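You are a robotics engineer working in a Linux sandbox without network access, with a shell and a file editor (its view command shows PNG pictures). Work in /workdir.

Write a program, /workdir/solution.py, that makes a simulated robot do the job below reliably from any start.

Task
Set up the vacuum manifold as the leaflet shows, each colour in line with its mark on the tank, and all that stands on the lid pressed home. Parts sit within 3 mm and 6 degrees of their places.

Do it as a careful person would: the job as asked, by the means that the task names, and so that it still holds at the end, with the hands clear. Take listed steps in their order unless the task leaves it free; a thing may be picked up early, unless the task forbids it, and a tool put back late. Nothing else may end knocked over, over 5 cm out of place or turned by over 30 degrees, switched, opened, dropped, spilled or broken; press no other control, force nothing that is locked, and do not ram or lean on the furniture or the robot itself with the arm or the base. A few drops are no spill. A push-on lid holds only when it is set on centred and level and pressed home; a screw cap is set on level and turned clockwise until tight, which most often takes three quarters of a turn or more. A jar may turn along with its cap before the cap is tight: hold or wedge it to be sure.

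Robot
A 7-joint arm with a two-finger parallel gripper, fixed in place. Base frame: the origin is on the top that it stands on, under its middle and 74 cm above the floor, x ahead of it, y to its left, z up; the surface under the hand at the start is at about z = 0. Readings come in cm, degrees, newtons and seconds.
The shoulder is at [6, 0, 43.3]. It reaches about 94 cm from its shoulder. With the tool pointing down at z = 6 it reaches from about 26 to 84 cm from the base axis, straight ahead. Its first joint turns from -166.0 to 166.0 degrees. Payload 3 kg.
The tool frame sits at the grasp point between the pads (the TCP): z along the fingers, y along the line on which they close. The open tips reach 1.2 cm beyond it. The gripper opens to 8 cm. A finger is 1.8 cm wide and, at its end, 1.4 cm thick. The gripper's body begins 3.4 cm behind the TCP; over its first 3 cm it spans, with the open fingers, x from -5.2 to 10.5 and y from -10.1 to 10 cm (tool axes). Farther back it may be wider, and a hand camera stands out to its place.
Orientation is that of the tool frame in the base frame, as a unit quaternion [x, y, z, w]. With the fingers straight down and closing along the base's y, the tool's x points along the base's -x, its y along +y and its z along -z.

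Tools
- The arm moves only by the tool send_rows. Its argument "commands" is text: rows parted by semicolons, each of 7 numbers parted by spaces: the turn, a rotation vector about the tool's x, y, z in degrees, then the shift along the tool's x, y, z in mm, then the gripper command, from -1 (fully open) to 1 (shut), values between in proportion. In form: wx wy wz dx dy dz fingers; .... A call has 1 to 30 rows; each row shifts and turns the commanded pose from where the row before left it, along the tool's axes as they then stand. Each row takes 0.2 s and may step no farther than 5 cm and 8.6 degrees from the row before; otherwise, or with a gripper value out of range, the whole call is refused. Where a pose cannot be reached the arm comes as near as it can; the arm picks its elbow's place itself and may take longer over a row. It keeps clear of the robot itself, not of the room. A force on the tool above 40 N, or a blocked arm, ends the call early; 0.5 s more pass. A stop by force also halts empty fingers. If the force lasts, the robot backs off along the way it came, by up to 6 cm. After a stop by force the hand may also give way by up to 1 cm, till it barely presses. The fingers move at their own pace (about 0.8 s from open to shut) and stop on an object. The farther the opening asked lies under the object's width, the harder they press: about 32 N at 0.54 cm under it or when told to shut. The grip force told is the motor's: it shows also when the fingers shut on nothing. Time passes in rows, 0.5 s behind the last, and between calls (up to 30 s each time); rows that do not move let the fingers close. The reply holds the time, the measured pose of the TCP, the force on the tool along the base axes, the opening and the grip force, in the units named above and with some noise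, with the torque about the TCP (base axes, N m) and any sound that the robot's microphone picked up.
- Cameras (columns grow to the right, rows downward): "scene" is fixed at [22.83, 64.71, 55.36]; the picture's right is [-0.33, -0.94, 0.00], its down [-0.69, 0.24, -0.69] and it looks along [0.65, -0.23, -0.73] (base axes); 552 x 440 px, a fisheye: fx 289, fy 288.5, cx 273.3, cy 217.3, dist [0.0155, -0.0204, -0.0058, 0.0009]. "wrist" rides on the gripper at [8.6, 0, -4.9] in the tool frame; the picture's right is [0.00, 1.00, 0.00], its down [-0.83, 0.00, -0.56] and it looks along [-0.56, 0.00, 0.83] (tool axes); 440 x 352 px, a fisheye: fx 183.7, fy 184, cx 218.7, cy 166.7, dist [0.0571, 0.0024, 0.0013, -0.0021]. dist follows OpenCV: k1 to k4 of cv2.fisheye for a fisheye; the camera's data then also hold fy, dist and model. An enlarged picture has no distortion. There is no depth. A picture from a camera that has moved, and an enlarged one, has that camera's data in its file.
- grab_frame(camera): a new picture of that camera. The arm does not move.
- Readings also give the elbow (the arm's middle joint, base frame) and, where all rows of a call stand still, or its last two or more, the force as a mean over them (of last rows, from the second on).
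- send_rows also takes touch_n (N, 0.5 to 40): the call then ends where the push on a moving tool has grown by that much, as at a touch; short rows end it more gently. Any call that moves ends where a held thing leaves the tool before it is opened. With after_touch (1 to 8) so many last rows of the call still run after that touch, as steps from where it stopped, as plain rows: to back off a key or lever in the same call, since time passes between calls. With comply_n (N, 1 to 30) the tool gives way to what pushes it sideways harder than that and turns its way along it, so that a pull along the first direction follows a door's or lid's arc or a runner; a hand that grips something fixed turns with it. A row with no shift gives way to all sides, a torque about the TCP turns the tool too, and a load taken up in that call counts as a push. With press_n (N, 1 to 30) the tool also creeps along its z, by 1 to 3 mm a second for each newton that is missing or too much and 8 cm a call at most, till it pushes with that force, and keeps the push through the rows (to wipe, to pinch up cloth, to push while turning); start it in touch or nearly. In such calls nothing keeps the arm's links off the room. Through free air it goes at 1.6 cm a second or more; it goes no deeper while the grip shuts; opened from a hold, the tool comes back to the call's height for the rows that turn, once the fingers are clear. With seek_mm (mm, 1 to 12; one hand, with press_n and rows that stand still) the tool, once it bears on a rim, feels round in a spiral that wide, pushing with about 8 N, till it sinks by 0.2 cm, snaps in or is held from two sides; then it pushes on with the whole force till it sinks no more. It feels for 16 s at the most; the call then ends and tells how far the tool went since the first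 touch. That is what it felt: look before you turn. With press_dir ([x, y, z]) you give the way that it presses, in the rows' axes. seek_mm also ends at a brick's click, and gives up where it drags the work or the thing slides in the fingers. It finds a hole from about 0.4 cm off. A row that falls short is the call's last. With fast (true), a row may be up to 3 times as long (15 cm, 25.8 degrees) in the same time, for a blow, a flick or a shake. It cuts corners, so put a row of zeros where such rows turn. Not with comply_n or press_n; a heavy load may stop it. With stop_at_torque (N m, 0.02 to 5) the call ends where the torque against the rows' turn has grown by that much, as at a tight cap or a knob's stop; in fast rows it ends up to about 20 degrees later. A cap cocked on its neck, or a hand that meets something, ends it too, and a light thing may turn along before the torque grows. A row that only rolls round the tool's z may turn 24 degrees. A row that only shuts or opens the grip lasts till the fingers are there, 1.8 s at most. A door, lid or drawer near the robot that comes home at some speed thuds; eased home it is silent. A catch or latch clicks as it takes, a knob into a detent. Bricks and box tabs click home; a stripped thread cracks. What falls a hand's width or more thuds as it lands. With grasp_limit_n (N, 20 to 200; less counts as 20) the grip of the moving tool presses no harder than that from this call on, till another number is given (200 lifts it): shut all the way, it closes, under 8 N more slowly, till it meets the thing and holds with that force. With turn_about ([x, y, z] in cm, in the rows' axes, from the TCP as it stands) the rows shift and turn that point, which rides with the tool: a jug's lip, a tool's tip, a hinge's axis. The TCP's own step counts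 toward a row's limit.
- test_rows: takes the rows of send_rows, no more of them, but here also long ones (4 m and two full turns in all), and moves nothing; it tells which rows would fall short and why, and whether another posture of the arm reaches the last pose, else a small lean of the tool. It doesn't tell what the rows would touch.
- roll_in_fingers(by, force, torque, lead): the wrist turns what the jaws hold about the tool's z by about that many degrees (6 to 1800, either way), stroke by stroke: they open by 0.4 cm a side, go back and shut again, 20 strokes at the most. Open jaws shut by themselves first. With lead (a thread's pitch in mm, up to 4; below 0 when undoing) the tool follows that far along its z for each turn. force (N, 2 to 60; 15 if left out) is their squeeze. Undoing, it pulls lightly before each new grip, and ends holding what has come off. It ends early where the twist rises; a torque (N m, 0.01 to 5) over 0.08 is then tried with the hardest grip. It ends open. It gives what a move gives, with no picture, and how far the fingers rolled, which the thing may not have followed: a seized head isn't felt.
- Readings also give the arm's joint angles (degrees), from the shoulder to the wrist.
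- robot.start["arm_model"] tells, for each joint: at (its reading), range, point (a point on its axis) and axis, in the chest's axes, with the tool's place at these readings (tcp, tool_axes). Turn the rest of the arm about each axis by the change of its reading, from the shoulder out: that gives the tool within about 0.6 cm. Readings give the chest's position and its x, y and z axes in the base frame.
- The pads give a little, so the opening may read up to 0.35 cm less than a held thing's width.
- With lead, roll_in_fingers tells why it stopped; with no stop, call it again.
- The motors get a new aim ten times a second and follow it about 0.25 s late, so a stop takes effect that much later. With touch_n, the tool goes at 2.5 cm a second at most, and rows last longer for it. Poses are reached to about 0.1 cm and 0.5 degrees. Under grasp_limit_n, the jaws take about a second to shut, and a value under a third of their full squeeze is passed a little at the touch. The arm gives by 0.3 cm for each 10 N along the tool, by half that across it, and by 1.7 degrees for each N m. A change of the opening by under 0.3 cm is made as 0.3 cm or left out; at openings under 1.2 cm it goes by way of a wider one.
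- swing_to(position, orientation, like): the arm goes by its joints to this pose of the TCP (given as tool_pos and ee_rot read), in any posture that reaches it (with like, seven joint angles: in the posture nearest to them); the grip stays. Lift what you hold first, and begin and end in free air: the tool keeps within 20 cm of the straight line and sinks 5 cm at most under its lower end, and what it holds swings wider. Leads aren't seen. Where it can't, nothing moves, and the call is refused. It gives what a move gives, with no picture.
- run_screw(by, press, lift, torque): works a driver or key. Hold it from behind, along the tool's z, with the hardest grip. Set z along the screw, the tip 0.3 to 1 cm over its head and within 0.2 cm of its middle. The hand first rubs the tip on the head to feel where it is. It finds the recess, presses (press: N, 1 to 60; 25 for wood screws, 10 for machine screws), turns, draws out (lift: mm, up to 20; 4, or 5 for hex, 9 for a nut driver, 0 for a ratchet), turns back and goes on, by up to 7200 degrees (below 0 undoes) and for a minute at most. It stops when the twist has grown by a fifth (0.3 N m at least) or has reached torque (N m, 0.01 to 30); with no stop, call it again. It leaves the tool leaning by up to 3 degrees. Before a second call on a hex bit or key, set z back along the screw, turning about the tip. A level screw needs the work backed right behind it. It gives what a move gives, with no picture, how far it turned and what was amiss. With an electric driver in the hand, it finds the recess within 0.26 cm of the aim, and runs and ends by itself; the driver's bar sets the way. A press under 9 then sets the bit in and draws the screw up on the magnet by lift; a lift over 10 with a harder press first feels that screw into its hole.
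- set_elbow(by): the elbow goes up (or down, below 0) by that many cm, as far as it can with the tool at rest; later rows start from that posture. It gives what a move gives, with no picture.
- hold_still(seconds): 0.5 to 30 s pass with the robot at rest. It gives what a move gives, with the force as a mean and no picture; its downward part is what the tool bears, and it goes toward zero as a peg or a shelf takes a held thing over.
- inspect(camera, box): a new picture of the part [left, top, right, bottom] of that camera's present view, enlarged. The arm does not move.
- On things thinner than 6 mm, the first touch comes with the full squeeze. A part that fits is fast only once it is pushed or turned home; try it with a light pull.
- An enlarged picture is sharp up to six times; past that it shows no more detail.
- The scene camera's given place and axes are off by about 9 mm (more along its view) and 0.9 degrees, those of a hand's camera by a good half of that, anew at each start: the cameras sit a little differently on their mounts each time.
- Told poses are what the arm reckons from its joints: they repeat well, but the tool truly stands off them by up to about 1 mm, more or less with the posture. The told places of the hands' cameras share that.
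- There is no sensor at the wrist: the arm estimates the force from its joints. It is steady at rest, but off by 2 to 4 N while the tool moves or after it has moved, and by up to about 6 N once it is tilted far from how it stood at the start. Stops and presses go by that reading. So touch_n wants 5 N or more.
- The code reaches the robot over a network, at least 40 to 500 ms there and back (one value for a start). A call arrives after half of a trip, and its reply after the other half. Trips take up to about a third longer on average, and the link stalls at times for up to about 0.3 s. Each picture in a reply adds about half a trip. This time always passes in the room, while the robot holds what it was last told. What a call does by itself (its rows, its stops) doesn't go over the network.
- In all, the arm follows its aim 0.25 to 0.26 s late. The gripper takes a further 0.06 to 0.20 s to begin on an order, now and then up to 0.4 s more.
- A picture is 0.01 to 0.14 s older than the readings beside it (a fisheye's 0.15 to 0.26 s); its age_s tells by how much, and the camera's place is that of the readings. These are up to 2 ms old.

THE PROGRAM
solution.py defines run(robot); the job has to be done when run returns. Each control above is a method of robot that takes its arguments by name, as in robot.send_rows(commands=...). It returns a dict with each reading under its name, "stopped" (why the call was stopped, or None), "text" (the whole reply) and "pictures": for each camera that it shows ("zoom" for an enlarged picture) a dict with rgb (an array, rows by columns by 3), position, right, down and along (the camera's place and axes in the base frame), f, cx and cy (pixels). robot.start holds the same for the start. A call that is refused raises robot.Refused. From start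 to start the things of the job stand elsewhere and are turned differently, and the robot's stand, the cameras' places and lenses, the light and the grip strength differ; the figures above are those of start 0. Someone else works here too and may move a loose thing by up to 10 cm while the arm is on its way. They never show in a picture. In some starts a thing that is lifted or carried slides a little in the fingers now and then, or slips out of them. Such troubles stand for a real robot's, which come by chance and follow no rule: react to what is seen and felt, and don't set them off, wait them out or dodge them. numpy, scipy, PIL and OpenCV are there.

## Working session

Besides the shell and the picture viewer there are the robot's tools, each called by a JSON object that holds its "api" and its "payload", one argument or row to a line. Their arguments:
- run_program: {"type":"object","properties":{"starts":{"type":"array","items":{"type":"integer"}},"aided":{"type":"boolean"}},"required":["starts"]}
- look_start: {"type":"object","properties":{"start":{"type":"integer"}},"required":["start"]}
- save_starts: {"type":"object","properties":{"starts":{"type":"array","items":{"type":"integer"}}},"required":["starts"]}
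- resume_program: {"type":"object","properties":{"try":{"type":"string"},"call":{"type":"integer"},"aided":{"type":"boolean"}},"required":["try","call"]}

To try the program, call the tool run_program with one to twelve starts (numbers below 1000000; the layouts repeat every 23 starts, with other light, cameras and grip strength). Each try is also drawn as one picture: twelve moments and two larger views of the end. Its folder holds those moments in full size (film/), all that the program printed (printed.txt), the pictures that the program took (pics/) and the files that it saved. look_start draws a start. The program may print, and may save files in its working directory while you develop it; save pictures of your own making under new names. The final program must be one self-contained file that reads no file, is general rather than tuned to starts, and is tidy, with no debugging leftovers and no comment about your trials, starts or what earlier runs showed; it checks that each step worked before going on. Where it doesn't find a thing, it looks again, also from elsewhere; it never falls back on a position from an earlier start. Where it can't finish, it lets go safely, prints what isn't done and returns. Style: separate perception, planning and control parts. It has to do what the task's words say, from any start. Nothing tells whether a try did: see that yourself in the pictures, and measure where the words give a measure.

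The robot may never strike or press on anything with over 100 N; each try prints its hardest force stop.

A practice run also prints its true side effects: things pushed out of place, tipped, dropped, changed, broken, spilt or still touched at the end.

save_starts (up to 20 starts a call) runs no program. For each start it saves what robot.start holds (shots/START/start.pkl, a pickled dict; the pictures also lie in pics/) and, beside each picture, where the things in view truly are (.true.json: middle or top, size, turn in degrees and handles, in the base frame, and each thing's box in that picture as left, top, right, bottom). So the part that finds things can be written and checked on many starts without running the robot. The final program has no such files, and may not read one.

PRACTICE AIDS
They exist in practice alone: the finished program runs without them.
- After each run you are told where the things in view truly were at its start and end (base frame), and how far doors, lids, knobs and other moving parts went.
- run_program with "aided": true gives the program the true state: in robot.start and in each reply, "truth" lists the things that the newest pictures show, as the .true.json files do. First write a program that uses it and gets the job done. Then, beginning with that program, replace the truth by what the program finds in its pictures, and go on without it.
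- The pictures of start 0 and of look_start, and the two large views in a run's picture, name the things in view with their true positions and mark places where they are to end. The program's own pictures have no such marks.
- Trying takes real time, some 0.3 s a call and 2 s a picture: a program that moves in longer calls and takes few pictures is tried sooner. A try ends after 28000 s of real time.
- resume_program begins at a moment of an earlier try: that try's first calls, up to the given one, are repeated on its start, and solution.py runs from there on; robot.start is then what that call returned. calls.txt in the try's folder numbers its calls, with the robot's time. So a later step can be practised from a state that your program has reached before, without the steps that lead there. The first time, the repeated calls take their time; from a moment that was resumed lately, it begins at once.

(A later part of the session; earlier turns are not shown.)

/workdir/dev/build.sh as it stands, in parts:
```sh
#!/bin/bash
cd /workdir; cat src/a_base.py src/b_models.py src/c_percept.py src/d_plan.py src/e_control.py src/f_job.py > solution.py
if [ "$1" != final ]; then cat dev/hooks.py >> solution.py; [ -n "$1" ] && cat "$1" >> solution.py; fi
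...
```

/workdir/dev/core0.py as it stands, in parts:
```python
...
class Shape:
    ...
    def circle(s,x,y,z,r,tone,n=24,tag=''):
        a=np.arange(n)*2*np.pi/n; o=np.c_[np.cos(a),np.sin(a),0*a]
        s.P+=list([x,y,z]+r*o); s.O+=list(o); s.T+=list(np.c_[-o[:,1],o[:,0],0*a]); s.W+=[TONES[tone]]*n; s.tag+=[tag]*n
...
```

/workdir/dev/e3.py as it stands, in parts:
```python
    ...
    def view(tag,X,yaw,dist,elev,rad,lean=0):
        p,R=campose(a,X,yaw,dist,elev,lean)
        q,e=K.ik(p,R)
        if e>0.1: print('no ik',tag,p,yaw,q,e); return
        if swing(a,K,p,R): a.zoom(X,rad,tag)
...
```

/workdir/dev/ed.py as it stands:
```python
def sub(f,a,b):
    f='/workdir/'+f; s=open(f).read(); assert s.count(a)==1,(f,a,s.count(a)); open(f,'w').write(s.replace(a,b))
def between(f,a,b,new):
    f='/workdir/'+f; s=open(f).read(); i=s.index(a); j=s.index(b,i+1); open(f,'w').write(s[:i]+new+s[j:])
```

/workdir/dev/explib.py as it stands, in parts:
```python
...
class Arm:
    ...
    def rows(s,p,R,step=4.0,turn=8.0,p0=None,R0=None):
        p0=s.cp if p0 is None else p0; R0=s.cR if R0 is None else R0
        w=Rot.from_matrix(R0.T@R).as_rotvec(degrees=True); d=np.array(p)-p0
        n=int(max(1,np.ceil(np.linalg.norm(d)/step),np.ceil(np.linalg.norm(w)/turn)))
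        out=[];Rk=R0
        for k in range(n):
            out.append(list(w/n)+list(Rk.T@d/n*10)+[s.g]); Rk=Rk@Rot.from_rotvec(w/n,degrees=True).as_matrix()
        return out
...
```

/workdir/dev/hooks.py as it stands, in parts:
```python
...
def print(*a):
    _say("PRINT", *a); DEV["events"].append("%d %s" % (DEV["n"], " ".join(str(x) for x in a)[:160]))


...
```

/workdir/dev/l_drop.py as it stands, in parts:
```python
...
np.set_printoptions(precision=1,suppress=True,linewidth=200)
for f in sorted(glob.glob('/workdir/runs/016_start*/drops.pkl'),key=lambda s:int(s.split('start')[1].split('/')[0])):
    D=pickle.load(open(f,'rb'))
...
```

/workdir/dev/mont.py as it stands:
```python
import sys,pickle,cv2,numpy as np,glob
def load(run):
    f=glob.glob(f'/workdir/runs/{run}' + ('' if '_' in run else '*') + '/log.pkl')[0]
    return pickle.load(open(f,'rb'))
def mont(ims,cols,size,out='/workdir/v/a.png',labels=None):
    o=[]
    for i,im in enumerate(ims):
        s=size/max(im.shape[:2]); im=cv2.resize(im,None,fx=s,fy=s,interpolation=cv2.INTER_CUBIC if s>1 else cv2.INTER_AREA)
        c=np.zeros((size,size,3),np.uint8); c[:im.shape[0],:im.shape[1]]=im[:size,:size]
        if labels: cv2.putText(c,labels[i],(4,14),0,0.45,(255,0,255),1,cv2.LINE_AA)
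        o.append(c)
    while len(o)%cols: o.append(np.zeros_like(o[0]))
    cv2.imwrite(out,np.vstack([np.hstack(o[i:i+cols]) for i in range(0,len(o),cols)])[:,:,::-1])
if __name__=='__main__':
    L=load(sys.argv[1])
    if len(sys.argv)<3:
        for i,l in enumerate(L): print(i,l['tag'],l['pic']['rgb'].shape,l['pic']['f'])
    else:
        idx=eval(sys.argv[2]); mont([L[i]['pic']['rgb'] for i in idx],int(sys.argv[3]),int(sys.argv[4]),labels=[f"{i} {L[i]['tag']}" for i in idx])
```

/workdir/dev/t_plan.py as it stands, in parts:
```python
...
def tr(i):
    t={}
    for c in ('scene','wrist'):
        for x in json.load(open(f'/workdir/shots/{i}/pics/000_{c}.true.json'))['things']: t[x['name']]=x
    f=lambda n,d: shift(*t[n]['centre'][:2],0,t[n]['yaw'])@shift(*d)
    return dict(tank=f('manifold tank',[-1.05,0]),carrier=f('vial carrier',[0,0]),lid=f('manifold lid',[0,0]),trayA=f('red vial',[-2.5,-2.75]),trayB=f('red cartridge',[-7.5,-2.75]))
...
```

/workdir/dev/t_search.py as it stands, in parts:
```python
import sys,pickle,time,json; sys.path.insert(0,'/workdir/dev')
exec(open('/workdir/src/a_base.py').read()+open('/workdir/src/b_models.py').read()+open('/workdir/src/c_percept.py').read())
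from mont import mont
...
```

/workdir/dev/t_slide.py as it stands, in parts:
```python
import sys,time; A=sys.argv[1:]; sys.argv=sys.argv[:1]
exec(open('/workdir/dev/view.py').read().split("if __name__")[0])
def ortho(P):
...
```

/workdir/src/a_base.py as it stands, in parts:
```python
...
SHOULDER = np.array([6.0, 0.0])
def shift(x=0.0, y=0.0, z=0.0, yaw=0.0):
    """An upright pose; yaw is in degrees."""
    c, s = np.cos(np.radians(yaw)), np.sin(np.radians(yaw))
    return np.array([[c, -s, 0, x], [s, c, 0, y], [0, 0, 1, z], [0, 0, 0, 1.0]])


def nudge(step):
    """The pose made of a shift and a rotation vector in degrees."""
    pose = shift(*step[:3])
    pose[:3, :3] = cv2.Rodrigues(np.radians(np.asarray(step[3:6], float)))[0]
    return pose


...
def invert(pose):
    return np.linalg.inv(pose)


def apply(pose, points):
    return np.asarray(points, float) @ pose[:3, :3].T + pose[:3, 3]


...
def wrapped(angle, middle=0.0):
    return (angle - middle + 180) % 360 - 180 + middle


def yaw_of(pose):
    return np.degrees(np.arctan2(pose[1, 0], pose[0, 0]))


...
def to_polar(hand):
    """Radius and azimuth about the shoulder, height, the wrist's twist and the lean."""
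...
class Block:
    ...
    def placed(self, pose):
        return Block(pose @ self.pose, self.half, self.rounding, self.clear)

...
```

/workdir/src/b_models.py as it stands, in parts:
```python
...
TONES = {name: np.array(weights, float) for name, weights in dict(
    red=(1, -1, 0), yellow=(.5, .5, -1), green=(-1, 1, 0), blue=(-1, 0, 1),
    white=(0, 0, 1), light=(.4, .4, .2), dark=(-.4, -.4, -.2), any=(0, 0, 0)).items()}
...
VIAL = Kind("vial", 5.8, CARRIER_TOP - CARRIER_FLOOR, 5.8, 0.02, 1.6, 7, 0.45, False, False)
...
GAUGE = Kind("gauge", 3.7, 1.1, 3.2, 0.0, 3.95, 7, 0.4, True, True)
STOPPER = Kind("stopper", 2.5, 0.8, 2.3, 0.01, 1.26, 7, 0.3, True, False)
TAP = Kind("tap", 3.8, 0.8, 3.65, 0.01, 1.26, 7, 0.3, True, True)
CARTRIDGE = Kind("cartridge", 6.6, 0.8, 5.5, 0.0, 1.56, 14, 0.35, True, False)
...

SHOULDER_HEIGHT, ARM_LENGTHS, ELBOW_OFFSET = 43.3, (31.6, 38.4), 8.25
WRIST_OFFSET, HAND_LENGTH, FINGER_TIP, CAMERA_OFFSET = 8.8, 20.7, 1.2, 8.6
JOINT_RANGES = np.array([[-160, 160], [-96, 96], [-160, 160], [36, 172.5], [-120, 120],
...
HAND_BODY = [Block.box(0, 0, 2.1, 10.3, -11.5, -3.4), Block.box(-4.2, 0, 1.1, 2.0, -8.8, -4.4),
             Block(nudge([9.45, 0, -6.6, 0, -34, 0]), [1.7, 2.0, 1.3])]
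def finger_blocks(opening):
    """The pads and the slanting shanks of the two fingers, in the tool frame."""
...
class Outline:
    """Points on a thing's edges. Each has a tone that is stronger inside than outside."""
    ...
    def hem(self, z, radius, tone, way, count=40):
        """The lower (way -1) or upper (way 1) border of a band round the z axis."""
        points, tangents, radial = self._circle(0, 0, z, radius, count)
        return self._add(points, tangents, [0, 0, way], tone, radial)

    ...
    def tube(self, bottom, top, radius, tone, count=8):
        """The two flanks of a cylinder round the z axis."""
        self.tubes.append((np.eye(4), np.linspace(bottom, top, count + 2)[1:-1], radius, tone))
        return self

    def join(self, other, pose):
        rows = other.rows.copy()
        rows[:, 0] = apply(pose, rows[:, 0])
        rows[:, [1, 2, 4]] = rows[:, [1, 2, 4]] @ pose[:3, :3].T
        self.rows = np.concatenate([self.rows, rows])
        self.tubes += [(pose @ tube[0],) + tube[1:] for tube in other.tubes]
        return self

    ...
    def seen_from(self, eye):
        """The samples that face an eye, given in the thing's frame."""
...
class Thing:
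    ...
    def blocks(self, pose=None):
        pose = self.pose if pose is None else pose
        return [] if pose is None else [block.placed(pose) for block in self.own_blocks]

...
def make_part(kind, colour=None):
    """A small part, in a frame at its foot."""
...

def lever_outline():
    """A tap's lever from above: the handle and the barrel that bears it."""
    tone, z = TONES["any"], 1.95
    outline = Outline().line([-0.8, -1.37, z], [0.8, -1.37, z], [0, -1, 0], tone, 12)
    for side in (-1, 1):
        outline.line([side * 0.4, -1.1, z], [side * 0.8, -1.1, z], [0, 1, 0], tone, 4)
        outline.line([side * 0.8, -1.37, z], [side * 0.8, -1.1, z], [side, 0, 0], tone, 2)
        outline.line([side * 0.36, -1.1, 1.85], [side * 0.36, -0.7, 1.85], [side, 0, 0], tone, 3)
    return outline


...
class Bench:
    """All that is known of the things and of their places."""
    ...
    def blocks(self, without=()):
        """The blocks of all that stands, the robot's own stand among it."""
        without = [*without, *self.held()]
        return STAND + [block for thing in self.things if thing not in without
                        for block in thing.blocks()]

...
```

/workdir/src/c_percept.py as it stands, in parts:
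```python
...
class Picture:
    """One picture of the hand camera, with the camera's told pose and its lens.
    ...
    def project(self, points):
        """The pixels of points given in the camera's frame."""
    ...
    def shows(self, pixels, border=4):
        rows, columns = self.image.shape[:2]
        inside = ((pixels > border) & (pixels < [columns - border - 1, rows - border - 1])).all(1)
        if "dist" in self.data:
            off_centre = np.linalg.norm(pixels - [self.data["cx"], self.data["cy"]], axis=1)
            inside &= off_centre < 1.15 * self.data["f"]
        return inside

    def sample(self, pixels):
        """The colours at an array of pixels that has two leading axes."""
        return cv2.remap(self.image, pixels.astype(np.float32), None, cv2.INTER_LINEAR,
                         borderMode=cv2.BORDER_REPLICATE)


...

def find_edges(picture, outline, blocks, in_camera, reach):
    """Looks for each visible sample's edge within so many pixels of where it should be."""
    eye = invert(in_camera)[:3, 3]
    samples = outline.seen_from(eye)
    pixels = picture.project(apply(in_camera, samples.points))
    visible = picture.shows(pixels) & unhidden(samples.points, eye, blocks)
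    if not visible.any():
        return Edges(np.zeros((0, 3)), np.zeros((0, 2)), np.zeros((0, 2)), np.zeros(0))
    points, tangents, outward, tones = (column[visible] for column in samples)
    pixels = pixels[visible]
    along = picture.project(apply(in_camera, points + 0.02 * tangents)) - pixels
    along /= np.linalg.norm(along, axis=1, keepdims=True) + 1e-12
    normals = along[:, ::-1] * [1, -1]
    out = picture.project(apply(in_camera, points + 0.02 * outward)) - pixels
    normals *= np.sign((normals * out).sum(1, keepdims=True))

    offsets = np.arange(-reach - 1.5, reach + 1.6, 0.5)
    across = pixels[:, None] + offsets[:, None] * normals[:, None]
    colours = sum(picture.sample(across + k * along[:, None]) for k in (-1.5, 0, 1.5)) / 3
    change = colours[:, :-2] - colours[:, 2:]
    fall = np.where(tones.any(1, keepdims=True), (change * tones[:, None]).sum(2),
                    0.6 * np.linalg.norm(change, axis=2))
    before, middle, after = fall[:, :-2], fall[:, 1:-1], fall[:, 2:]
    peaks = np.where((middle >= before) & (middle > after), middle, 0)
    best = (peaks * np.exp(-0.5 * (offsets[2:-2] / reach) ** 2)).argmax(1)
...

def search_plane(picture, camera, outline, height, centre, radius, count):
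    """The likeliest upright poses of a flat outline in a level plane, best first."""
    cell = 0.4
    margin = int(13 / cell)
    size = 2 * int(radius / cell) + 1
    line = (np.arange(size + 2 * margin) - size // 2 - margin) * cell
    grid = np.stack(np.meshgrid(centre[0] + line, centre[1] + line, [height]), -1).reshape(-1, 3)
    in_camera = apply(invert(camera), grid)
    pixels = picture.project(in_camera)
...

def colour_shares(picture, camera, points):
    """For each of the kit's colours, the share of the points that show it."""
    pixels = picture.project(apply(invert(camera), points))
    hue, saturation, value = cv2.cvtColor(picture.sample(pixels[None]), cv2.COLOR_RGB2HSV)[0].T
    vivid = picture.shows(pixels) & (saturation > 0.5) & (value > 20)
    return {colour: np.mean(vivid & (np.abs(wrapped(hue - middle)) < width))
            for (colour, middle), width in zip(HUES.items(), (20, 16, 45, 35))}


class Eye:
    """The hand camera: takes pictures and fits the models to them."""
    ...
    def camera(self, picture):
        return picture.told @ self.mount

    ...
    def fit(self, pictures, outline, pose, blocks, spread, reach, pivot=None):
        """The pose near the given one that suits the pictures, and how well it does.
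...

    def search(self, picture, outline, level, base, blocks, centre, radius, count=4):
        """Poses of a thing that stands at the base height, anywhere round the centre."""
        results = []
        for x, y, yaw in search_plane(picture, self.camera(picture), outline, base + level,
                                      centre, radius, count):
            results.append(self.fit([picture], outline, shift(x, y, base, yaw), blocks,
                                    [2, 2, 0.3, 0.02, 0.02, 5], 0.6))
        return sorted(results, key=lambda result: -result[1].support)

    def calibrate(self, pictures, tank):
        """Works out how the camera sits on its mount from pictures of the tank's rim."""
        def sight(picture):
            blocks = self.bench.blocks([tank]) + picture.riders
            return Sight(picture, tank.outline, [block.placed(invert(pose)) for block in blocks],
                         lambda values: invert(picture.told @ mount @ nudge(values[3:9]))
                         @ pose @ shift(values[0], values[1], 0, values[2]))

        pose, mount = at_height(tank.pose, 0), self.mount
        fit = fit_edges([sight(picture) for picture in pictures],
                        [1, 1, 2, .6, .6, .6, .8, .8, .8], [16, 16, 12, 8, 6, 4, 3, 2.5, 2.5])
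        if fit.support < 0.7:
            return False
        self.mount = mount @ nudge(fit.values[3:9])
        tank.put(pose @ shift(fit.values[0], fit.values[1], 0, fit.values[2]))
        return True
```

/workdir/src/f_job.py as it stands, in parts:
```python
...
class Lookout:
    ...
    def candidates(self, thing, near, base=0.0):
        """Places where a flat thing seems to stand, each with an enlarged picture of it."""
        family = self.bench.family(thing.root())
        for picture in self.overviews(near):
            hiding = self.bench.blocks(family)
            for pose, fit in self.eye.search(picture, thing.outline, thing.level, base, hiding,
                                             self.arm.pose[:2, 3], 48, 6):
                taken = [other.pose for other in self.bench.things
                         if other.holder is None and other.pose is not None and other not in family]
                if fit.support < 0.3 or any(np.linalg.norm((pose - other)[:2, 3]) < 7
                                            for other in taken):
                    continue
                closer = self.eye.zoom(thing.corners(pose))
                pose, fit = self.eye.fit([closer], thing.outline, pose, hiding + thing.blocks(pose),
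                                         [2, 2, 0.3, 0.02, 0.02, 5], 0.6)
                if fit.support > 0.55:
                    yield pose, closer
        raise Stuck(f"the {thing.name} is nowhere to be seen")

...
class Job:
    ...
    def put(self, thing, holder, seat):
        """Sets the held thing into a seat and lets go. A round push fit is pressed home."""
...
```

View /workdir/v/a.png

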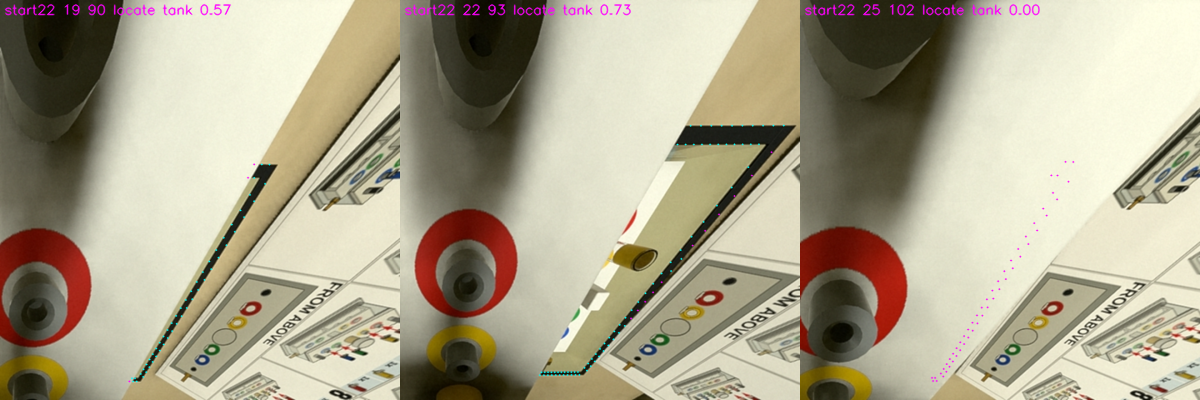

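```bash
cd /workdir; cat dev/t_plan.py | head -40; ls shots | head -30; python3 - <<'EOF'
import json,glob
T=json.load(open(sorted(glob.glob('/workdir/shots/0/pics/*true.json'))[0]))
for t in (T['things'] if isinstance(T,dict) else T): print(t)
EOF
```

```text
import sys,pickle,time,json; sys.path.insert(0,'/workdir/dev')
exec(''.join(open(f'/workdir/src/{n}.py').read() for n in ('a_base','b_models','c_percept','d_plan')))
np.set_printoptions(precision=0,suppress=True,linewidth=200)
def tr(i):
    t={}
    for c in ('scene','wrist'):
        for x in json.load(open(f'/workdir/shots/{i}/pics/000_{c}.true.json'))['things']: t[x['name']]=x
    f=lambda n,d: shift(*t[n]['centre'][:2],0,t[n]['yaw'])@shift(*d)
    return dict(tank=f('manifold tank',[-1.05,0]),carrier=f('vial carrier',[0,0]),lid=f('manifold lid',[0,0]),trayA=f('red vial',[-2.5,-2.75]),trayB=f('red cartridge',[-7.5,-2.75]))
def world(i):
    T=tr(i); b=Bench()
    b.tank.put(T['tank']); b.carrier.put(T['carrier']); b.lid.put(T['lid'])
    for k,plan,cols in (('trayA','vial tray','yellow blue red green green red blue yellow'.split()),('trayB','cartridge tray','blue yellow green red'.split()+[None]*3)):
        t=make_tray(); t.put(T[k]); b.things.append(t)
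        for (kind,seat),c in zip([(k,s) for k,ss in TRAY_PLANS[plan].items() for s in ss],cols):
            p=make_part(kind,c); p.holder,p.seat=t,seat; b.things.append(p)
    return b
def steps(b):
    yield b.carrier,b.tank,shift(z=TANK_FLOOR)
    for c,x in STATIONS.items(): yield b.parts(VIAL,c)[0],b.carrier,shift(x,0,CARRIER_FLOOR)
    yield b.lid,b.tank,shift(z=TANK_RIM-LID_SPIGOT)
    yield b.parts(GAUGE)[0],b.lid,shift(z=SOCKET_TOP-GAUGE.entry)
    for s,x in zip(b.parts(STOPPER),END_PORTS): yield s,b.lid,shift(x,0,PORT_TOP-.8)
    for c,x in STATIONS.items(): yield b.parts(TAP,c)[0],b.lid,shift(x,0,PORT_TOP-.8)
    for c,x in STATIONS.items(): yield b.parts(CARTRIDGE,c)[0],b.parts(TAP,c)[0],shift(0,0,3.0)
if __name__=='__main__':
  for i in eval(sys.argv[1]):
    d=pickle.load(open(f'/workdir/shots/{i}/start.pkl','rb')); b=world(i); P=Planner(b); out='%2d'%i; t0=time.time(); last=from_polar(50,0,27)
    for th,h,seat in steps(b):
        try:
            g=P.grasp(th,h.pose@seat); pol=to_polar(th.pose@g.hand); c,tg=P.placing(th,g.hand,h.pose@seat)
            side=[np.linalg.norm((w-th.pose@g.hand)[:2,3]) for w in (g.way_in[0],g.way_out[-1])]
            top=at_height(tg@g.hand,HIGHWAY)
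            bad=sum(not reachable(p) for p in sum(route(last,g.way_in[0])+route(g.way_out[-1],top),[])); last=top
            cl=clearance(apply(th.pose@g.hand,hand_skin(th.kind.width+1.2)),b.blocks([th])); cl2=clearance(apply(tg@g.hand,hand_skin(th.kind.width+.55)),b.blocks([th]))
            if pol[4] or abs(pol[3])>90 or max(side)>.1 or bad or min(cl,cl2)<.2 or len(sys.argv)>2:
                if abs(pol[4])>.1 or abs(pol[3])>90 or max(side)>.1 or bad or min(cl,cl2)<.2 or len(sys.argv)>2:
                    out+='\n    %-16s r%.0f tw%.0f>%.0f lean%.0f side %.0f/%.0f cl %.2f/%.2f %s'%(th.name,pol[0],pol[3],to_polar(top)[3],pol[4],*side,cl,cl2,'BAD%d'%bad if bad else '')
        except Stuck as e: out+='\n    STUCK '+th.name; tg=h.pose@seat
        th.put(tg,h)
0
1
10
11
12
13
14
15
16
17
18
19
2
20
21
22
3
4
5
6
7
8
9
{'name': 'manifold tank', 'centre': [52.8, -19.4, 4.3], 'size': [27.1, 10.0, 8.6], 'yaw': -165.0, 'tilt': 0, 'foot_top_z': [0.0, 8.6], 'box': [451, 163, 525, 240]}
{'name': 'vial carrier', 'centre': [82.7, -25.5, 3.2], 'size': [21.6, 6.2, 6.4], 'yaw': -178.0, 'tilt': 0, 'foot_top_z': [0.0, 6.4], 'box': [423, 132, 471, 174]}
{'name': 'manifold lid', 'centre': [21.1, -21.6, 1.9], 'size': [23.4, 8.0, 3.8], 'yaw': 151.0, 'tilt': 0, 'foot_top_z': [0.0, 3.8], 'box': [520, 242, 565, 319]}
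{'name': 'red vial', 'centre': [67.2, -1.8, 3.3], 'size': [1.6, 1.6, 5.8], 'yaw': 159.0, 'tilt': 0, 'foot_top_z': [0.4, 6.2], 'box': [429, 175, 439, 189]}
{'name': 'yellow vial', 'centre': [76.5, -5.4, 3.3], 'size': [1.6, 1.6, 5.8], 'yaw': 159.0, 'tilt': 0, 'foot_top_z': [0.4, 6.2], 'box': [419, 156, 429, 170]}
{'name': 'green vial', 'centre': [62.5, -0.1, 3.3], 'size': [1.6, 1.6, 5.8], 'yaw': 159.0, 'tilt': 0, 'foot_top_z': [0.4, 6.2], 'box': [433, 186, 444, 200]}
{'name': 'blue vial', 'centre': [71.8, -3.6, 3.3], 'size': [1.6, 1.6, 5.8], 'yaw': 159.0, 'tilt': 0, 'foot_top_z': [0.4, 6.2], 'box': [423, 165, 434, 180]}
{'name': 'red tap', 'centre': [73.9, 1.8, 2.9], 'size': [1.6, 2.2, 3.8], 'yaw': 159.0, 'tilt': 0, 'foot_top_z': [1.0, 4.8], 'box': [408, 167, 417, 178]}
{'name': 'red cartridge', 'centre': [28.3, -5.2, 4.3], 'size': [2.0, 2.0, 6.6], 'yaw': -165.0, 'tilt': 0, 'foot_top_z': [1.0, 7.6], 'box': [512, 263, 528, 281]}
{'name': 'yellow tap', 'centre': [64.6, 5.3, 2.9], 'size': [1.6, 2.2, 3.8], 'yaw': 159.0, 'tilt': 0, 'foot_top_z': [1.0, 4.8], 'box': [417, 189, 427, 198]}
{'name': 'yellow cartridge', 'centre': [37.9, -2.6, 4.3], 'size': [2.0, 2.0, 6.6], 'yaw': -165.0, 'tilt': 0, 'foot_top_z': [1.0, 7.6], 'box': [489, 240, 504, 258]}
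{'name': 'green tap', 'centre': [78.6, 0.0, 2.9], 'size': [1.6, 2.2, 3.8], 'yaw': 159.0, 'tilt': 0, 'foot_top_z': [1.0, 4.8], 'box': [404, 158, 413, 168]}
{'name': 'green cartridge', 'centre': [33.1, -3.9, 4.3], 'size': [2.0, 2.0, 6.6], 'yaw': -165.0, 'tilt': 0, 'foot_top_z': [1.0, 7.6], 'box': [501, 251, 517, 270]}
{'name': 'blue tap', 'centre': [69.2, 3.6, 2.9], 'size': [1.6, 2.2, 3.8], 'yaw': 159.0, 'tilt': 0, 'foot_top_z': [1.0, 4.8], 'box': [413, 178, 421, 187]}
{'name': 'blue cartridge', 'centre': [42.7, -1.4, 4.3], 'size': [2.0, 2.0, 6.6], 'yaw': -165.0, 'tilt': 0, 'foot_top_z': [1.0, 7.6], 'box': [477, 228, 492, 247]}
{'name': 'black stopper', 'centre': [41.3, 4.0, 2.3], 'size': [1.3, 1.3, 2.5], 'yaw': -165.0, 'tilt': 0, 'foot_top_z': [1.0, 3.5], 'box': [468, 249, 476, 256]}
```

```bash
cd /workdir; cat > dev/l_lay.py <<'EOF'
import sys; sys.argv=sys.argv[:1]
exec(open('/workdir/dev/t_plan.py').read().split("if __name__")[0])
for i in range(23):
    t={}
    for c in ('scene','wrist'):
        for x in json.load(open(f'/workdir/shots/{i}/pics/000_{c}.true.json'))['things']: t[x['name']]=x
    T=tr(i); d=pickle.load(open(f'/workdir/shots/{i}/start.pkl','rb'))
    L=[v for k,v in t.items() if 'leaf' in k]
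    az=to_polar(T['tank'])[1]; F=shift(*SHOULDER,0,az); f=lambda p: apply(invert(F),[*p[:2],0])[:2]
    print(i,'az %.0f'%az,'start',f(d['tool_pos']),'tank r %.0f yaw %.0f'%(to_polar(T['tank'])[0],wrapped(yaw_of(T['tank'])-az+180)),*[(k[:5],f(T[k][:3,3]).round().tolist()) for k in ('lid','carrier','trayA','trayB')], [(f(l['centre']).round().tolist(),round(wrapped(l['yaw']-az+180)),l['size']) for l in L])
EOF
python3 dev/l_lay.py; ls runs/016_start22 runs/016_start22/film
```

```text
0 az -22 start [48. -4.] tank r 51 yaw 37 ('lid', [22.0, -14.0]) ('carri', [81.0, 5.0]) ('trayA', [60.0, 24.0]) ('trayB', [27.0, 10.0]) []
1 az -54 start [ 43. -14.] tank r 51 yaw 6 ('lid', [21.0, -12.0]) ('carri', [81.0, 5.0]) ('trayA', [64.0, 18.0]) ('trayB', [37.0, 14.0]) []
2 az -17 start [44. 20.] tank r 48 yaw 17 ('lid', [18.0, -14.0]) ('carri', [74.0, 7.0]) ('trayA', [61.0, 20.0]) ('trayB', [27.0, 10.0]) []
3 az -10 start [ 42. -11.] tank r 49 yaw 26 ('lid', [19.0, -8.0]) ('carri', [79.0, 3.0]) ('trayA', [63.0, 22.0]) ('trayB', [26.0, 15.0]) []
4 az 30 start [51. -3.] tank r 52 yaw 20 ('lid', [21.0, -12.0]) ('carri', [79.0, 8.0]) ('trayA', [67.0, 22.0]) ('trayB', [30.0, 11.0]) []
5 az 31 start [ 40. -19.] tank r 52 yaw 1 ('lid', [21.0, -12.0]) ('carri', [78.0, 7.0]) ('trayA', [75.0, 21.0]) ('trayB', [33.0, 14.0]) []
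6 az -20 start [41. 10.] tank r 53 yaw 18 ('lid', [24.0, -18.0]) ('carri', [81.0, 11.0]) ('trayA', [64.0, 19.0]) ('trayB', [26.0, 11.0]) []
7 az -23 start [ 40. -19.] tank r 51 yaw 4 ('lid', [21.0, -11.0]) ('carri', [80.0, 3.0]) ('trayA', [61.0, 25.0]) ('trayB', [27.0, 11.0]) []
8 az -71 start [43. 26.] tank r 55 yaw 25 ('lid', [27.0, -11.0]) ('carri', [77.0, 17.0]) ('trayA', [62.0, 26.0]) ('trayB', [30.0, 5.0]) []
9 az -8 start [43.  2.] tank r 47 yaw 15 ('lid', [18.0, -10.0]) ('carri', [76.0, 4.0]) ('trayA', [61.0, 21.0]) ('trayB', [30.0, 14.0]) []
10 az 29 start [30. 44.] tank r 53 yaw 6 ('lid', [21.0, -9.0]) ('carri', [81.0, 9.0]) ('trayA', [56.0, 21.0]) ('trayB', [28.0, 14.0]) []
11 az -9 start [35. 37.] tank r 49 yaw 7 ('lid', [19.0, -10.0]) ('carri', [76.0, 2.0]) ('trayA', [61.0, 19.0]) ('trayB', [29.0, 13.0]) []
12 az -70 start [ 48. -14.] tank r 54 yaw 9 ('lid', [25.0, -12.0]) ('carri', [79.0, 8.0]) ('trayA', [55.0, 22.0]) ('trayB', [30.0, 7.0]) []
13 az 30 start [ 33. -16.] tank r 50 yaw 15 ('lid', [22.0, -9.0]) ('carri', [78.0, 9.0]) ('trayA', [61.0, 19.0]) ('trayB', [30.0, 10.0]) []
14 az -57 start [ 44. -12.] tank r 51 yaw 6 ('lid', [22.0, -14.0]) ('carri', [77.0, 3.0]) ('trayA', [73.0, 21.0]) ('trayB', [28.0, 12.0]) []
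15 az 76 start [51. 12.] tank r 55 yaw 7 ('lid', [24.0, -9.0]) ('carri', [82.0, 7.0]) ('trayA', [62.0, 21.0]) ('trayB', [37.0, 13.0]) []
16 az -46 start [29. 37.] tank r 52 yaw 2 ('lid', [23.0, 2.0]) ('carri', [80.0, -3.0]) ('trayA', [74.0, 15.0]) ('trayB', [31.0, 17.0]) []
17 az -19 start [21. 31.] tank r 50 yaw 22 ('lid', [22.0, -11.0]) ('carri', [77.0, 7.0]) ('trayA', [67.0, 23.0]) ('trayB', [33.0, 12.0]) []
18 az -48 start [33. 26.] tank r 51 yaw -2 ('lid', [23.0, -6.0]) ('carri', [81.0, 3.0]) ('trayA', [62.0, 19.0]) ('trayB', [36.0, 17.0]) []
19 az -43 start [41. 13.] tank r 49 yaw -3 ('lid', [19.0, 4.0]) ('carri', [79.0, 4.0]) ('trayA', [72.0, 18.0]) ('trayB', [29.0, 16.0]) []
20 az -46 start [47. 11.] tank r 51 yaw 1 ('lid', [20.0, -4.0]) ('carri', [81.0, -2.0]) ('trayA', [72.0, 14.0]) ('trayB', [30.0, 14.0]) []
21 az 41 start [ 43. -13.] tank r 51 yaw -4 ('lid', [20.0, -8.0]) ('carri', [77.0, 2.0]) ('trayA', [69.0, 19.0]) ('trayB', [32.0, 18.0]) []
22 az -46 start [52. -7.] tank r 50 yaw 13 ('lid', [21.0, -8.0]) ('carri', [77.0, -4.0]) ('trayA', [75.0, 15.0]) ('trayB', [27.0, 18.0]) []
runs/016_start22:
calls.txt
drops.pkl
events.txt
film
film.png
log.pkl
log.txt
pics
printed.txt
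solution.py

runs/016_start22/film:
00_0s.png
01_22s.png
02_41s.png
03_54s.png
04_72s.png
05_93s.png
06_113s.png
07_141s.png
08_184s.png
09_216s.png
10_257s.png
11_293s.png
```

```bash
cd /workdir; cat > dev/l_leaf.py <<'EOF'
import sys; sys.argv=sys.argv[:1]
exec(open('/workdir/dev/t_plan.py').read().split("if __name__")[0])
import glob
seen={}
for f in sorted(glob.glob('/workdir/runs/01[2-6]_start*/log.pkl')):
    i=int(f.split('start')[1].split('/')[0])
    if i in seen: continue
    for l in pickle.load(open(f,'rb')):
        T=l['truth']
        if not T: continue
        T=T['things'] if isinstance(T,dict) else T
        for t in T:
            if not any(k in t['name'] for k in ('vial','tap','cartr','stopper','gauge','manifold')): seen.setdefault(i,{})[t['name']]=t
for i in sorted(seen):
    K=tr(i)['tank']
    print(i,[(n,apply(invert(K),t['centre']).round().tolist(),round(wrapped(t['yaw']-yaw_of(K))),t['size'],t['tilt']) for n,t in seen[i].items()])
EOF
python3 dev/l_leaf.py
```

```text
22 [('leaflet', [-3.0, 25.0, 13.0], -4, [42.0, 19.3, 26.5], 0)]
```

View /workdir/runs/016_start22/film/06_113s.png

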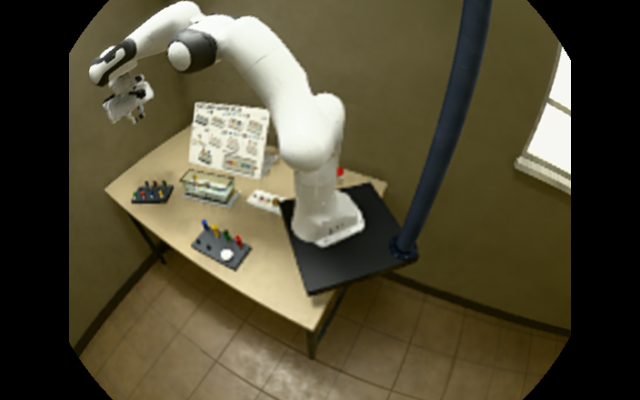

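```bash
cd /workdir; rm -rf src_old3; cp -r src src_old3; cat > dev/e7.py <<'EOF'
exec(open('/workdir/dev/ed.py').read())
# ---- models
sub('src/b_models.py','''def lever_outline():''','''def lying(part):
    """A part's outline from the side, and its pose as it lies along x with its middle at 0."""
    kind, outline, bottom = part.kind, Outline(), 0.0
    for top, radius, tone in PROFILES[kind]:
        tone = TONES[tone or part.colour]
        outline.tube(bottom, top, radius, tone, int(4 * (top - bottom)))
        outline.hem(bottom, radius, tone, -1, 20).hem(top, radius, tone, 1, 20)
        bottom = top
    return outline, nudge([-kind.height / 2, 0, kind.width / 2, 0, 90, 0])


def lever_outline():''')
sub('src/b_models.py','''
SHOULDER_HEIGHT, ARM''','''# The sections of a part from its foot up: top, radius and tone (None: the part's colour).
PROFILES = {VIAL: [(3.68, 0.8, "any"), (5.55, 0.81, None)],
            STOPPER: [(0.9, 0.2, "white"), (2.55, 0.63, "dark")],
            TAP: [(0.8, 0.2, "white"), (3.8, 0.63, None)],
            CARTRIDGE: [(0.8, 0.2, "white"), (2.8, 0.78, "white"), (6.55, 0.78, None)]}

SHOULDER_HEIGHT, ARM''')
# ---- perception
sub('src/c_percept.py','''    along = picture.project(apply(in_camera, points + 0.02 * tangents)) - pixels
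    along /= np.linalg.norm(along, axis=1, keepdims=True) + 1e-12
    normals = along[:, ::-1] * [1, -1]
    out = picture.project(apply(in_camera, points + 0.02 * outward)) - pixels
    normals *= np.sign((normals * out).sum(1, keepdims=True))

''','''    along, normals = edge_directions(lambda moved: picture.project(apply(in_camera, moved)),
                                     points, tangents, outward)
''')
sub('src/c_percept.py','''def find_edges(''','''def edge_directions(project, points, tangents, outward):
    """The directions along edges and out across them, as a projection shows them."""
    along, out = (project(points + 0.02 * way) - project(points) for way in (tangents, outward))
    along /= np.linalg.norm(along, axis=1, keepdims=True) + 1e-12
    normals = along[:, ::-1] * [1, -1]
    return along, normals * np.sign((normals * out).sum(1, keepdims=True))


def find_edges(''')
between('src/c_percept.py','def search_plane(','def colour_shares(','''def edge_maps(picture, camera, grid, tones):
    """For each tone and each of 16 directions, how plainly it falls off on a level grid."""
    in_camera = apply(invert(camera), grid.reshape(-1, 3))
    pixels = picture.project(in_camera)
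    shown = (picture.shows(pixels) & (in_camera[:, 2] > 0)).reshape(grid.shape[:2])
    plane = picture.sample(pixels.reshape(*grid.shape[:2], 2))
    floor = 0.2 * cv2.blur(plane.mean(2), (3, 3)) + 6
    cross, maps = cv2.getStructuringElement(cv2.MORPH_CROSS, (3, 3)), {}
    for tone in tones:
        channel = plane @ np.float32(tone)
        dx, dy = (cv2.Sobel(channel, -1, *order, scale=-0.25) for order in ((1, 0), (0, 1)))
        gain = shown / (np.hypot(dx, dy) + floor)
        maps[tone] = [cv2.dilate(np.float32((dx * np.cos(way) + dy * np.sin(way)) * gain), cross)
                      for way in np.arange(16) * np.pi / 8]
    return maps


def search_plane(picture, camera, outline, centre, level, radius, count):
    """The likeliest upright poses of an outline round a centre, best first.

    The picture is laid flat at the level over the centre at which most of the edges lie.
    """
    def flat(points):
        rays = apply(shift(yaw=yaw), points) - eye
        return eye[:2] + rays[:, :2] * (level - eye[2]) / rays[:, 2:]

    eye, large = camera[:3, 3] - centre, np.abs(outline.rows[:, 0]).max() > 8
    cell, margin, turn = (0.4, 33, 3) if large else (0.16, 40, 8)
    size = 2 * int(radius / cell) + 1
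    line = (np.arange(size + 2 * margin) - size // 2 - margin) * cell
    grid = np.stack(np.meshgrid(line, line, [level]), -1)[:, :, 0] + centre
    maps = edge_maps(picture, camera, grid, set(map(tuple, outline.rows[:, 3])))
    best, best_yaw = np.full((size, size), -1, "f"), np.zeros((size, size))
    for yaw in range(0, 360, turn):
        samples = outline.seen_from(apply(shift(yaw=-yaw), eye))
        cells = np.rint(flat(samples.points) / cell).astype(int) + margin
        x, y = edge_directions(flat, *samples[:3])[1].T
        score = np.zeros((size, size), "f")
        for (x, y), way, tone in zip(cells, np.rint(np.arctan2(y, x) * 8 / np.pi), samples.tones):
            score += maps[tuple(tone)][int(way)][y:y + size, x:x + size]
        best_yaw[score > best] = yaw
        np.maximum(best, score, out=best)
    poses = []
    for _ in range(count):
        row, column = np.unravel_index(best.argmax(), best.shape)
        poses.append(shift(*grid[row + margin, column + margin, :2], centre[2],
                           best_yaw[row, column]))
        cv2.circle(best, (int(column), int(row)), 6, -1, -1)
    return poses


''')
between('src/c_percept.py','    def search(self','    def calibrate(','''    def search(self, picture, outline, level, blocks, centre, radius, count):
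        """Poses of a thing that stands anywhere round a centre, at its height, best first."""
        poses = search_plane(picture, self.camera(picture), outline, centre, level, radius, count)
        return sorted((self.fit([picture], outline, pose, blocks, [2, 2, 0.3, 0.02, 0.02, 5], 0.6)
                       for pose in poses), key=lambda result: -result[1].support)

''')
sub('src/f_job.py','''self.eye.search(picture, thing.outline, thing.level, base, hiding,
                                             self.arm.pose[:2, 3], 48, 6):''','''self.eye.search(picture, thing.outline, thing.level, hiding,
                                             np.r_[picture.told[:2, 3], base], 50, 6):''')
EOF
python3 dev/e7.py; cat dev/t_search.py | head -40
```

```text
import sys,pickle,time,json; sys.path.insert(0,'/workdir/dev')
exec(open('/workdir/src/a_base.py').read()+open('/workdir/src/b_models.py').read()+open('/workdir/src/c_percept.py').read())
from mont import mont
def tr(i):
    t={}
    for c in ('scene','wrist'):
        for x in json.load(open(f'/workdir/shots/{i}/pics/000_{c}.true.json'))['things']: t[x['name']]=x
    f=lambda n,d: shift(*t[n]['centre'][:2],0,t[n]['yaw'])@shift(*d)
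    return dict(tank=f('manifold tank',[-1.05,0]),carrier=f('vial carrier',[0,0]),lid=f('manifold lid',[0,0]),trayA=f('red vial',[-2.5,-2.75]),trayB=f('red cartridge',[-7.5,-2.75]))
class A: pass
ims=[]
for i in range(23):
    d=pickle.load(open(f'/workdir/shots/{i}/start.pkl','rb')); r=A(); r.start=d; a=A(); a.pose=shift(*d['tool_pos']); a.pose[:3,:3]=Rotation.from_quat(d['ee_rot']).as_matrix()
    e=Eye(r,a); T=tr(i); out='%2d'%i; t0=time.time(); blocks=[b.placed(a.pose) for b in HAND_BODY[:1]+finger_blocks(8)]+STAND
    for th in (make_tank(),make_carrier(),make_lid(),make_tray()):
        res=e.search(e.lens,th.outline,th.level,0,blocks,a.pose[:2,3],50)
        out+=' | '+th.name[:4]
        for p,f in res[:3 if th.name=='tray' else 2]:
            err=min(np.linalg.norm((p-T[k])[:2,3]) for k in T if k.startswith(th.name)); out+=' %.2f/%3d%s'%(f.support,f.count,'*' if err<2 else ' ')
    print(out,'%.1fs'%(time.time()-t0))
    s=Picture(d['pictures']['scene']); im=s.data['rgb'].copy(); c=STAND_PLATE.skin(1.5); c=c[(np.abs(apply(invert(STAND_PLATE.pose),c))[:,:2].max(1)>17.3)&(c[:,2]>9.9)]
    u=s.project(apply(invert(s.told),c))
    if s.shows(u).mean()>.6:
        for q in u: cv2.circle(im,(int(q[0]),int(q[1])),1,(255,0,255),-1)
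        m=u.mean(0).astype(int); x0=np.clip(m[0]-110,0,332); y0=np.clip(m[1]-110,0,220); ims.append(im[y0:y0+220,x0:x0+220])
mont(ims[:12],6,220)
```

```bash
cd /workdir; export OMP_NUM_THREADS=1 OPENBLAS_NUM_THREADS=1; cat > dev/t_fall.py <<'EOF'
import sys,time; A=sys.argv[1:]; sys.argv=sys.argv[:1]
exec(open('/workdir/dev/view.py').read().split("if __name__")[0])
KINDS={k.name:k for k in (VIAL,TAP,STOPPER,CARTRIDGE,GAUGE)}
def mk(n):
    w=n.split()
    if w[-1] in KINDS: return make_part(KINDS[w[-1]],w[0] if len(w)>1 else None)
    return dict(tank=make_tank,carrier=make_carrier,lid=make_lid,tray=make_tray)[w[-1]]()
def cases():
    for f in sorted(glob.glob('/workdir/runs/016_start*/drops.pkl'),key=lambda s:int(s.split('start')[1].split('/')[0])):
        for i,d in enumerate(pickle.load(open(f,'rb'))):
            t=d.get('last',d['true'])
            if not t or d['name'] in('lid','carrier') or t['centre'][2]<0: continue
            if t['tilt']<20 and np.linalg.norm((np.array(t['centre'])-d['origin'][:3,3])[:2])<0.6: continue
            yield f.split('/')[-2][9:]+':%d'%i,d,t
def setup(d):
    b=Bench(); b.things=[]
    for n,p in d['bench']:
        if p is not None: x=mk(n); x.put(p); b.things.append(x)
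    e=Eye.__new__(Eye); e.mount=d['mount']; e.bench=b
    pics=[Picture(p['data'],[k.placed(p['hand']) for k in HAND_BODY[:1]+finger_blocks(p['opening'])]) for p in d['pics']]
    return b,e,pics
if __name__=='__main__':
  for tag,d,t in cases():
    b,e,pics=setup(d); th=mk(d['name']); c=np.array(t['centre']); t0=time.time(); res=[]
    post=[]
    if th.kind in PROFILES:
        o,L=lying(th); post.append(('L',Outline().join(o,L),th.kind.width/2))
    if th.kind in (VIAL,GAUGE): post.append(('S',th.outline,th.outline.rows[:,0,2].mean()))
    for p,(dx,dy) in zip(pics[1:6],((0,0),(-13,-13),(13,-13),(-13,13),(13,13))):
        for k,o,lev in post:
            for pose,f in e.search(p,o,lev,b.blocks(),np.r_[d['at'][:2,3]+[dx,dy],0.9],11,3):
                res.append((f.support,f.count,k,np.linalg.norm(pose[:2,3]-c[:2])))
    res.sort(reverse=True)
    print('%-5s %-16s tilt %3d z %.1f'%(tag,d['name'],t['tilt'],c[2]),' '.join('%s%.2f/%d%s'%(k,s,n,'*' if x<1.6 else ' ') for s,n,k,x in res[:7]),'%.0fs'%(time.time()-t0))
EOF
python3 dev/t_fall.py
```

```text
0:4   red tap          tilt  95 z 1.1 L0.87/68* L0.68/52* L0.30/28  L0.30/29  L0.25/27  L0.22/28* L0.21/29  1s
0:6   yellow cartridge tilt  90 z 2.6 L0.43/58* L0.39/24  L0.37/39  L0.36/48  L0.35/49  L0.29/27  L0.27/35  1s
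0:7   blue cartridge   tilt 101 z 1.5 L0.78/92* L0.39/47  L0.38/42  L0.35/30  L0.34/39  L0.32/51  L0.31/44  1s
2:1   red vial         tilt  90 z 2.6 S0.92/40  L0.70/48* L0.57/36  L0.57/37  L0.51/36  L0.48/34  S0.48/28  1s
2:3   stopper          tilt  90 z 2.5 L0.73/18  L0.66/29  L0.59/28  L0.55/10  L0.45/9  L0.42/8  L0.26/21  1s
2:4   red tap          tilt  90 z 0.7 L0.89/69* L0.85/67* L0.29/29* L0.12/13  L0.00/0  L0.00/0  L0.00/0  1s
2:6   red cartridge    tilt  89 z 2.6 L0.85/82* L0.38/45* L0.32/32  L0.29/27* L0.29/29  L0.27/20  L0.27/37  1s
2:7   blue cartridge   tilt  88 z 0.9 L0.50/37  L0.50/36  L0.43/23  L0.43/55  L0.32/25  L0.31/50  L0.26/28  1s
6:2   gauge            tilt   0 z 1.9 S0.93/64* S0.93/64* S0.43/8  S0.33/28  S0.31/22  S0.26/22  S0.25/21  1s
6:3   stopper          tilt   0 z 3.1 L0.53/34  L0.52/22  L0.39/33  L0.31/8  L0.31/27  L0.28/25  L0.27/25  0s
6:5   yellow tap       tilt 105 z 1.0 L0.91/69* L0.85/67* L0.69/53* L0.68/52* L0.25/9  L0.00/0  L0.00/0  0s
6:7   red cartridge    tilt  88 z 0.9 L0.47/78* L0.47/78* L0.31/48  L0.27/51* L0.21/14  L0.16/34* L0.16/21  1s
11:0  green vial       tilt   0 z 2.9 L0.72/16  L0.71/11  S0.66/26  S0.60/29  S0.58/26  S0.50/27  L0.49/18  1s
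11:1  red vial         tilt  72 z 2.9 S0.92/40  L0.64/45* S0.56/28  S0.52/22  L0.47/31  L0.44/31  L0.43/29  1s
11:3  stopper          tilt  90 z 0.7 L0.70/47* L0.64/8  L0.56/40* L0.54/14  L0.53/18  L0.46/16  L0.39/21  0s
11:5  blue cartridge   tilt  90 z 2.6 L0.72/45* L0.43/32  L0.37/32  L0.33/36  L0.28/17  L0.28/12  L0.28/43  1s
11:6  red cartridge    tilt  90 z 2.6 L0.75/84* L0.68/78* L0.64/81* L0.45/51  L0.44/51  L0.31/49  L0.31/49  1s
15:0  blue vial        tilt  83 z 1.1 L0.85/77* L0.84/76* S0.82/8  L0.71/44  L0.70/44  S0.66/26  S0.58/17  1s
15:4  green tap        tilt  90 z 2.5 L0.36/28  L0.34/28  L0.20/14* L0.14/18  L0.13/13  L0.12/13  L0.09/16  0s
15:5  blue tap         tilt  90 z 0.7 L0.70/58* L0.70/58* L0.49/37  L0.45/42* L0.40/8  L0.35/5  L0.32/11  1s
15:7  yellow cartridge tilt 111 z 2.0 L0.78/82* L0.45/60  L0.28/53  L0.22/14  L0.17/13  L0.14/16  L0.12/13  1s
16:0  red vial         tilt   0 z 4.7 S0.91/44  L0.72/11  L0.72/11  S0.47/18  S0.46/27  L0.45/7  L0.43/20  1s
16:1  yellow vial      tilt   0 z 4.7 S0.91/44* S0.81/18  S0.57/30  L0.56/29  S0.53/17  S0.51/25  S0.44/24  1s
16:2  gauge            tilt   0 z 1.9 S0.93/64* S0.41/30  S0.38/30  S0.36/25  S0.33/26  S0.33/24  S0.26/16  0s
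16:3  stopper          tilt  90 z 0.7 L0.46/38* L0.42/26  L0.39/27  L0.38/26  L0.32/32  L0.32/32  L0.32/32  0s
16:4  green tap        tilt  77 z 1.4 L0.64/48* L0.56/47* L0.50/20  L0.24/28* L0.18/10  L0.00/0  L0.00/0  0s
16:6  red cartridge    tilt  89 z 2.6 L0.50/34* L0.36/32* L0.25/14  L0.25/29  L0.21/29  L0.19/18  L0.16/16  1s
16:7  green cartridge  tilt  89 z 0.8 L0.56/86* L0.36/53  L0.33/28  L0.32/51  L0.32/40  L0.32/24  L0.30/29  1s
18:0  red vial         tilt  90 z 2.6 S0.92/41  L0.75/56* L0.55/56  S0.49/26  L0.47/11  S0.41/17  S0.41/26  1s
18:4  red tap          tilt  90 z 0.7 L0.91/70* L0.71/54* L0.68/12  L0.00/0  L0.00/0  L0.00/0  L0.00/0  0s
18:5  yellow tap       tilt  90 z 0.7 L0.91/69* L0.89/67* L0.89/68  L0.88/67  L0.69/54* L0.68/53* L0.27/9  0s
18:6  green cartridge  tilt  89 z 0.9 L0.75/98* L0.38/38  L0.34/52  L0.29/28  L0.19/16  L0.10/13  L0.04/9  1s
18:7  yellow cartridge tilt  89 z 0.8 L0.63/89* L0.45/55  L0.33/51  L0.31/50  L0.30/19  L0.30/44  L0.22/24  1s
22:0  yellow vial      tilt   0 z 7.2 S0.90/32  S0.83/16  S0.75/37  S0.56/28  S0.52/11  L0.48/8  S0.47/24  1s
```

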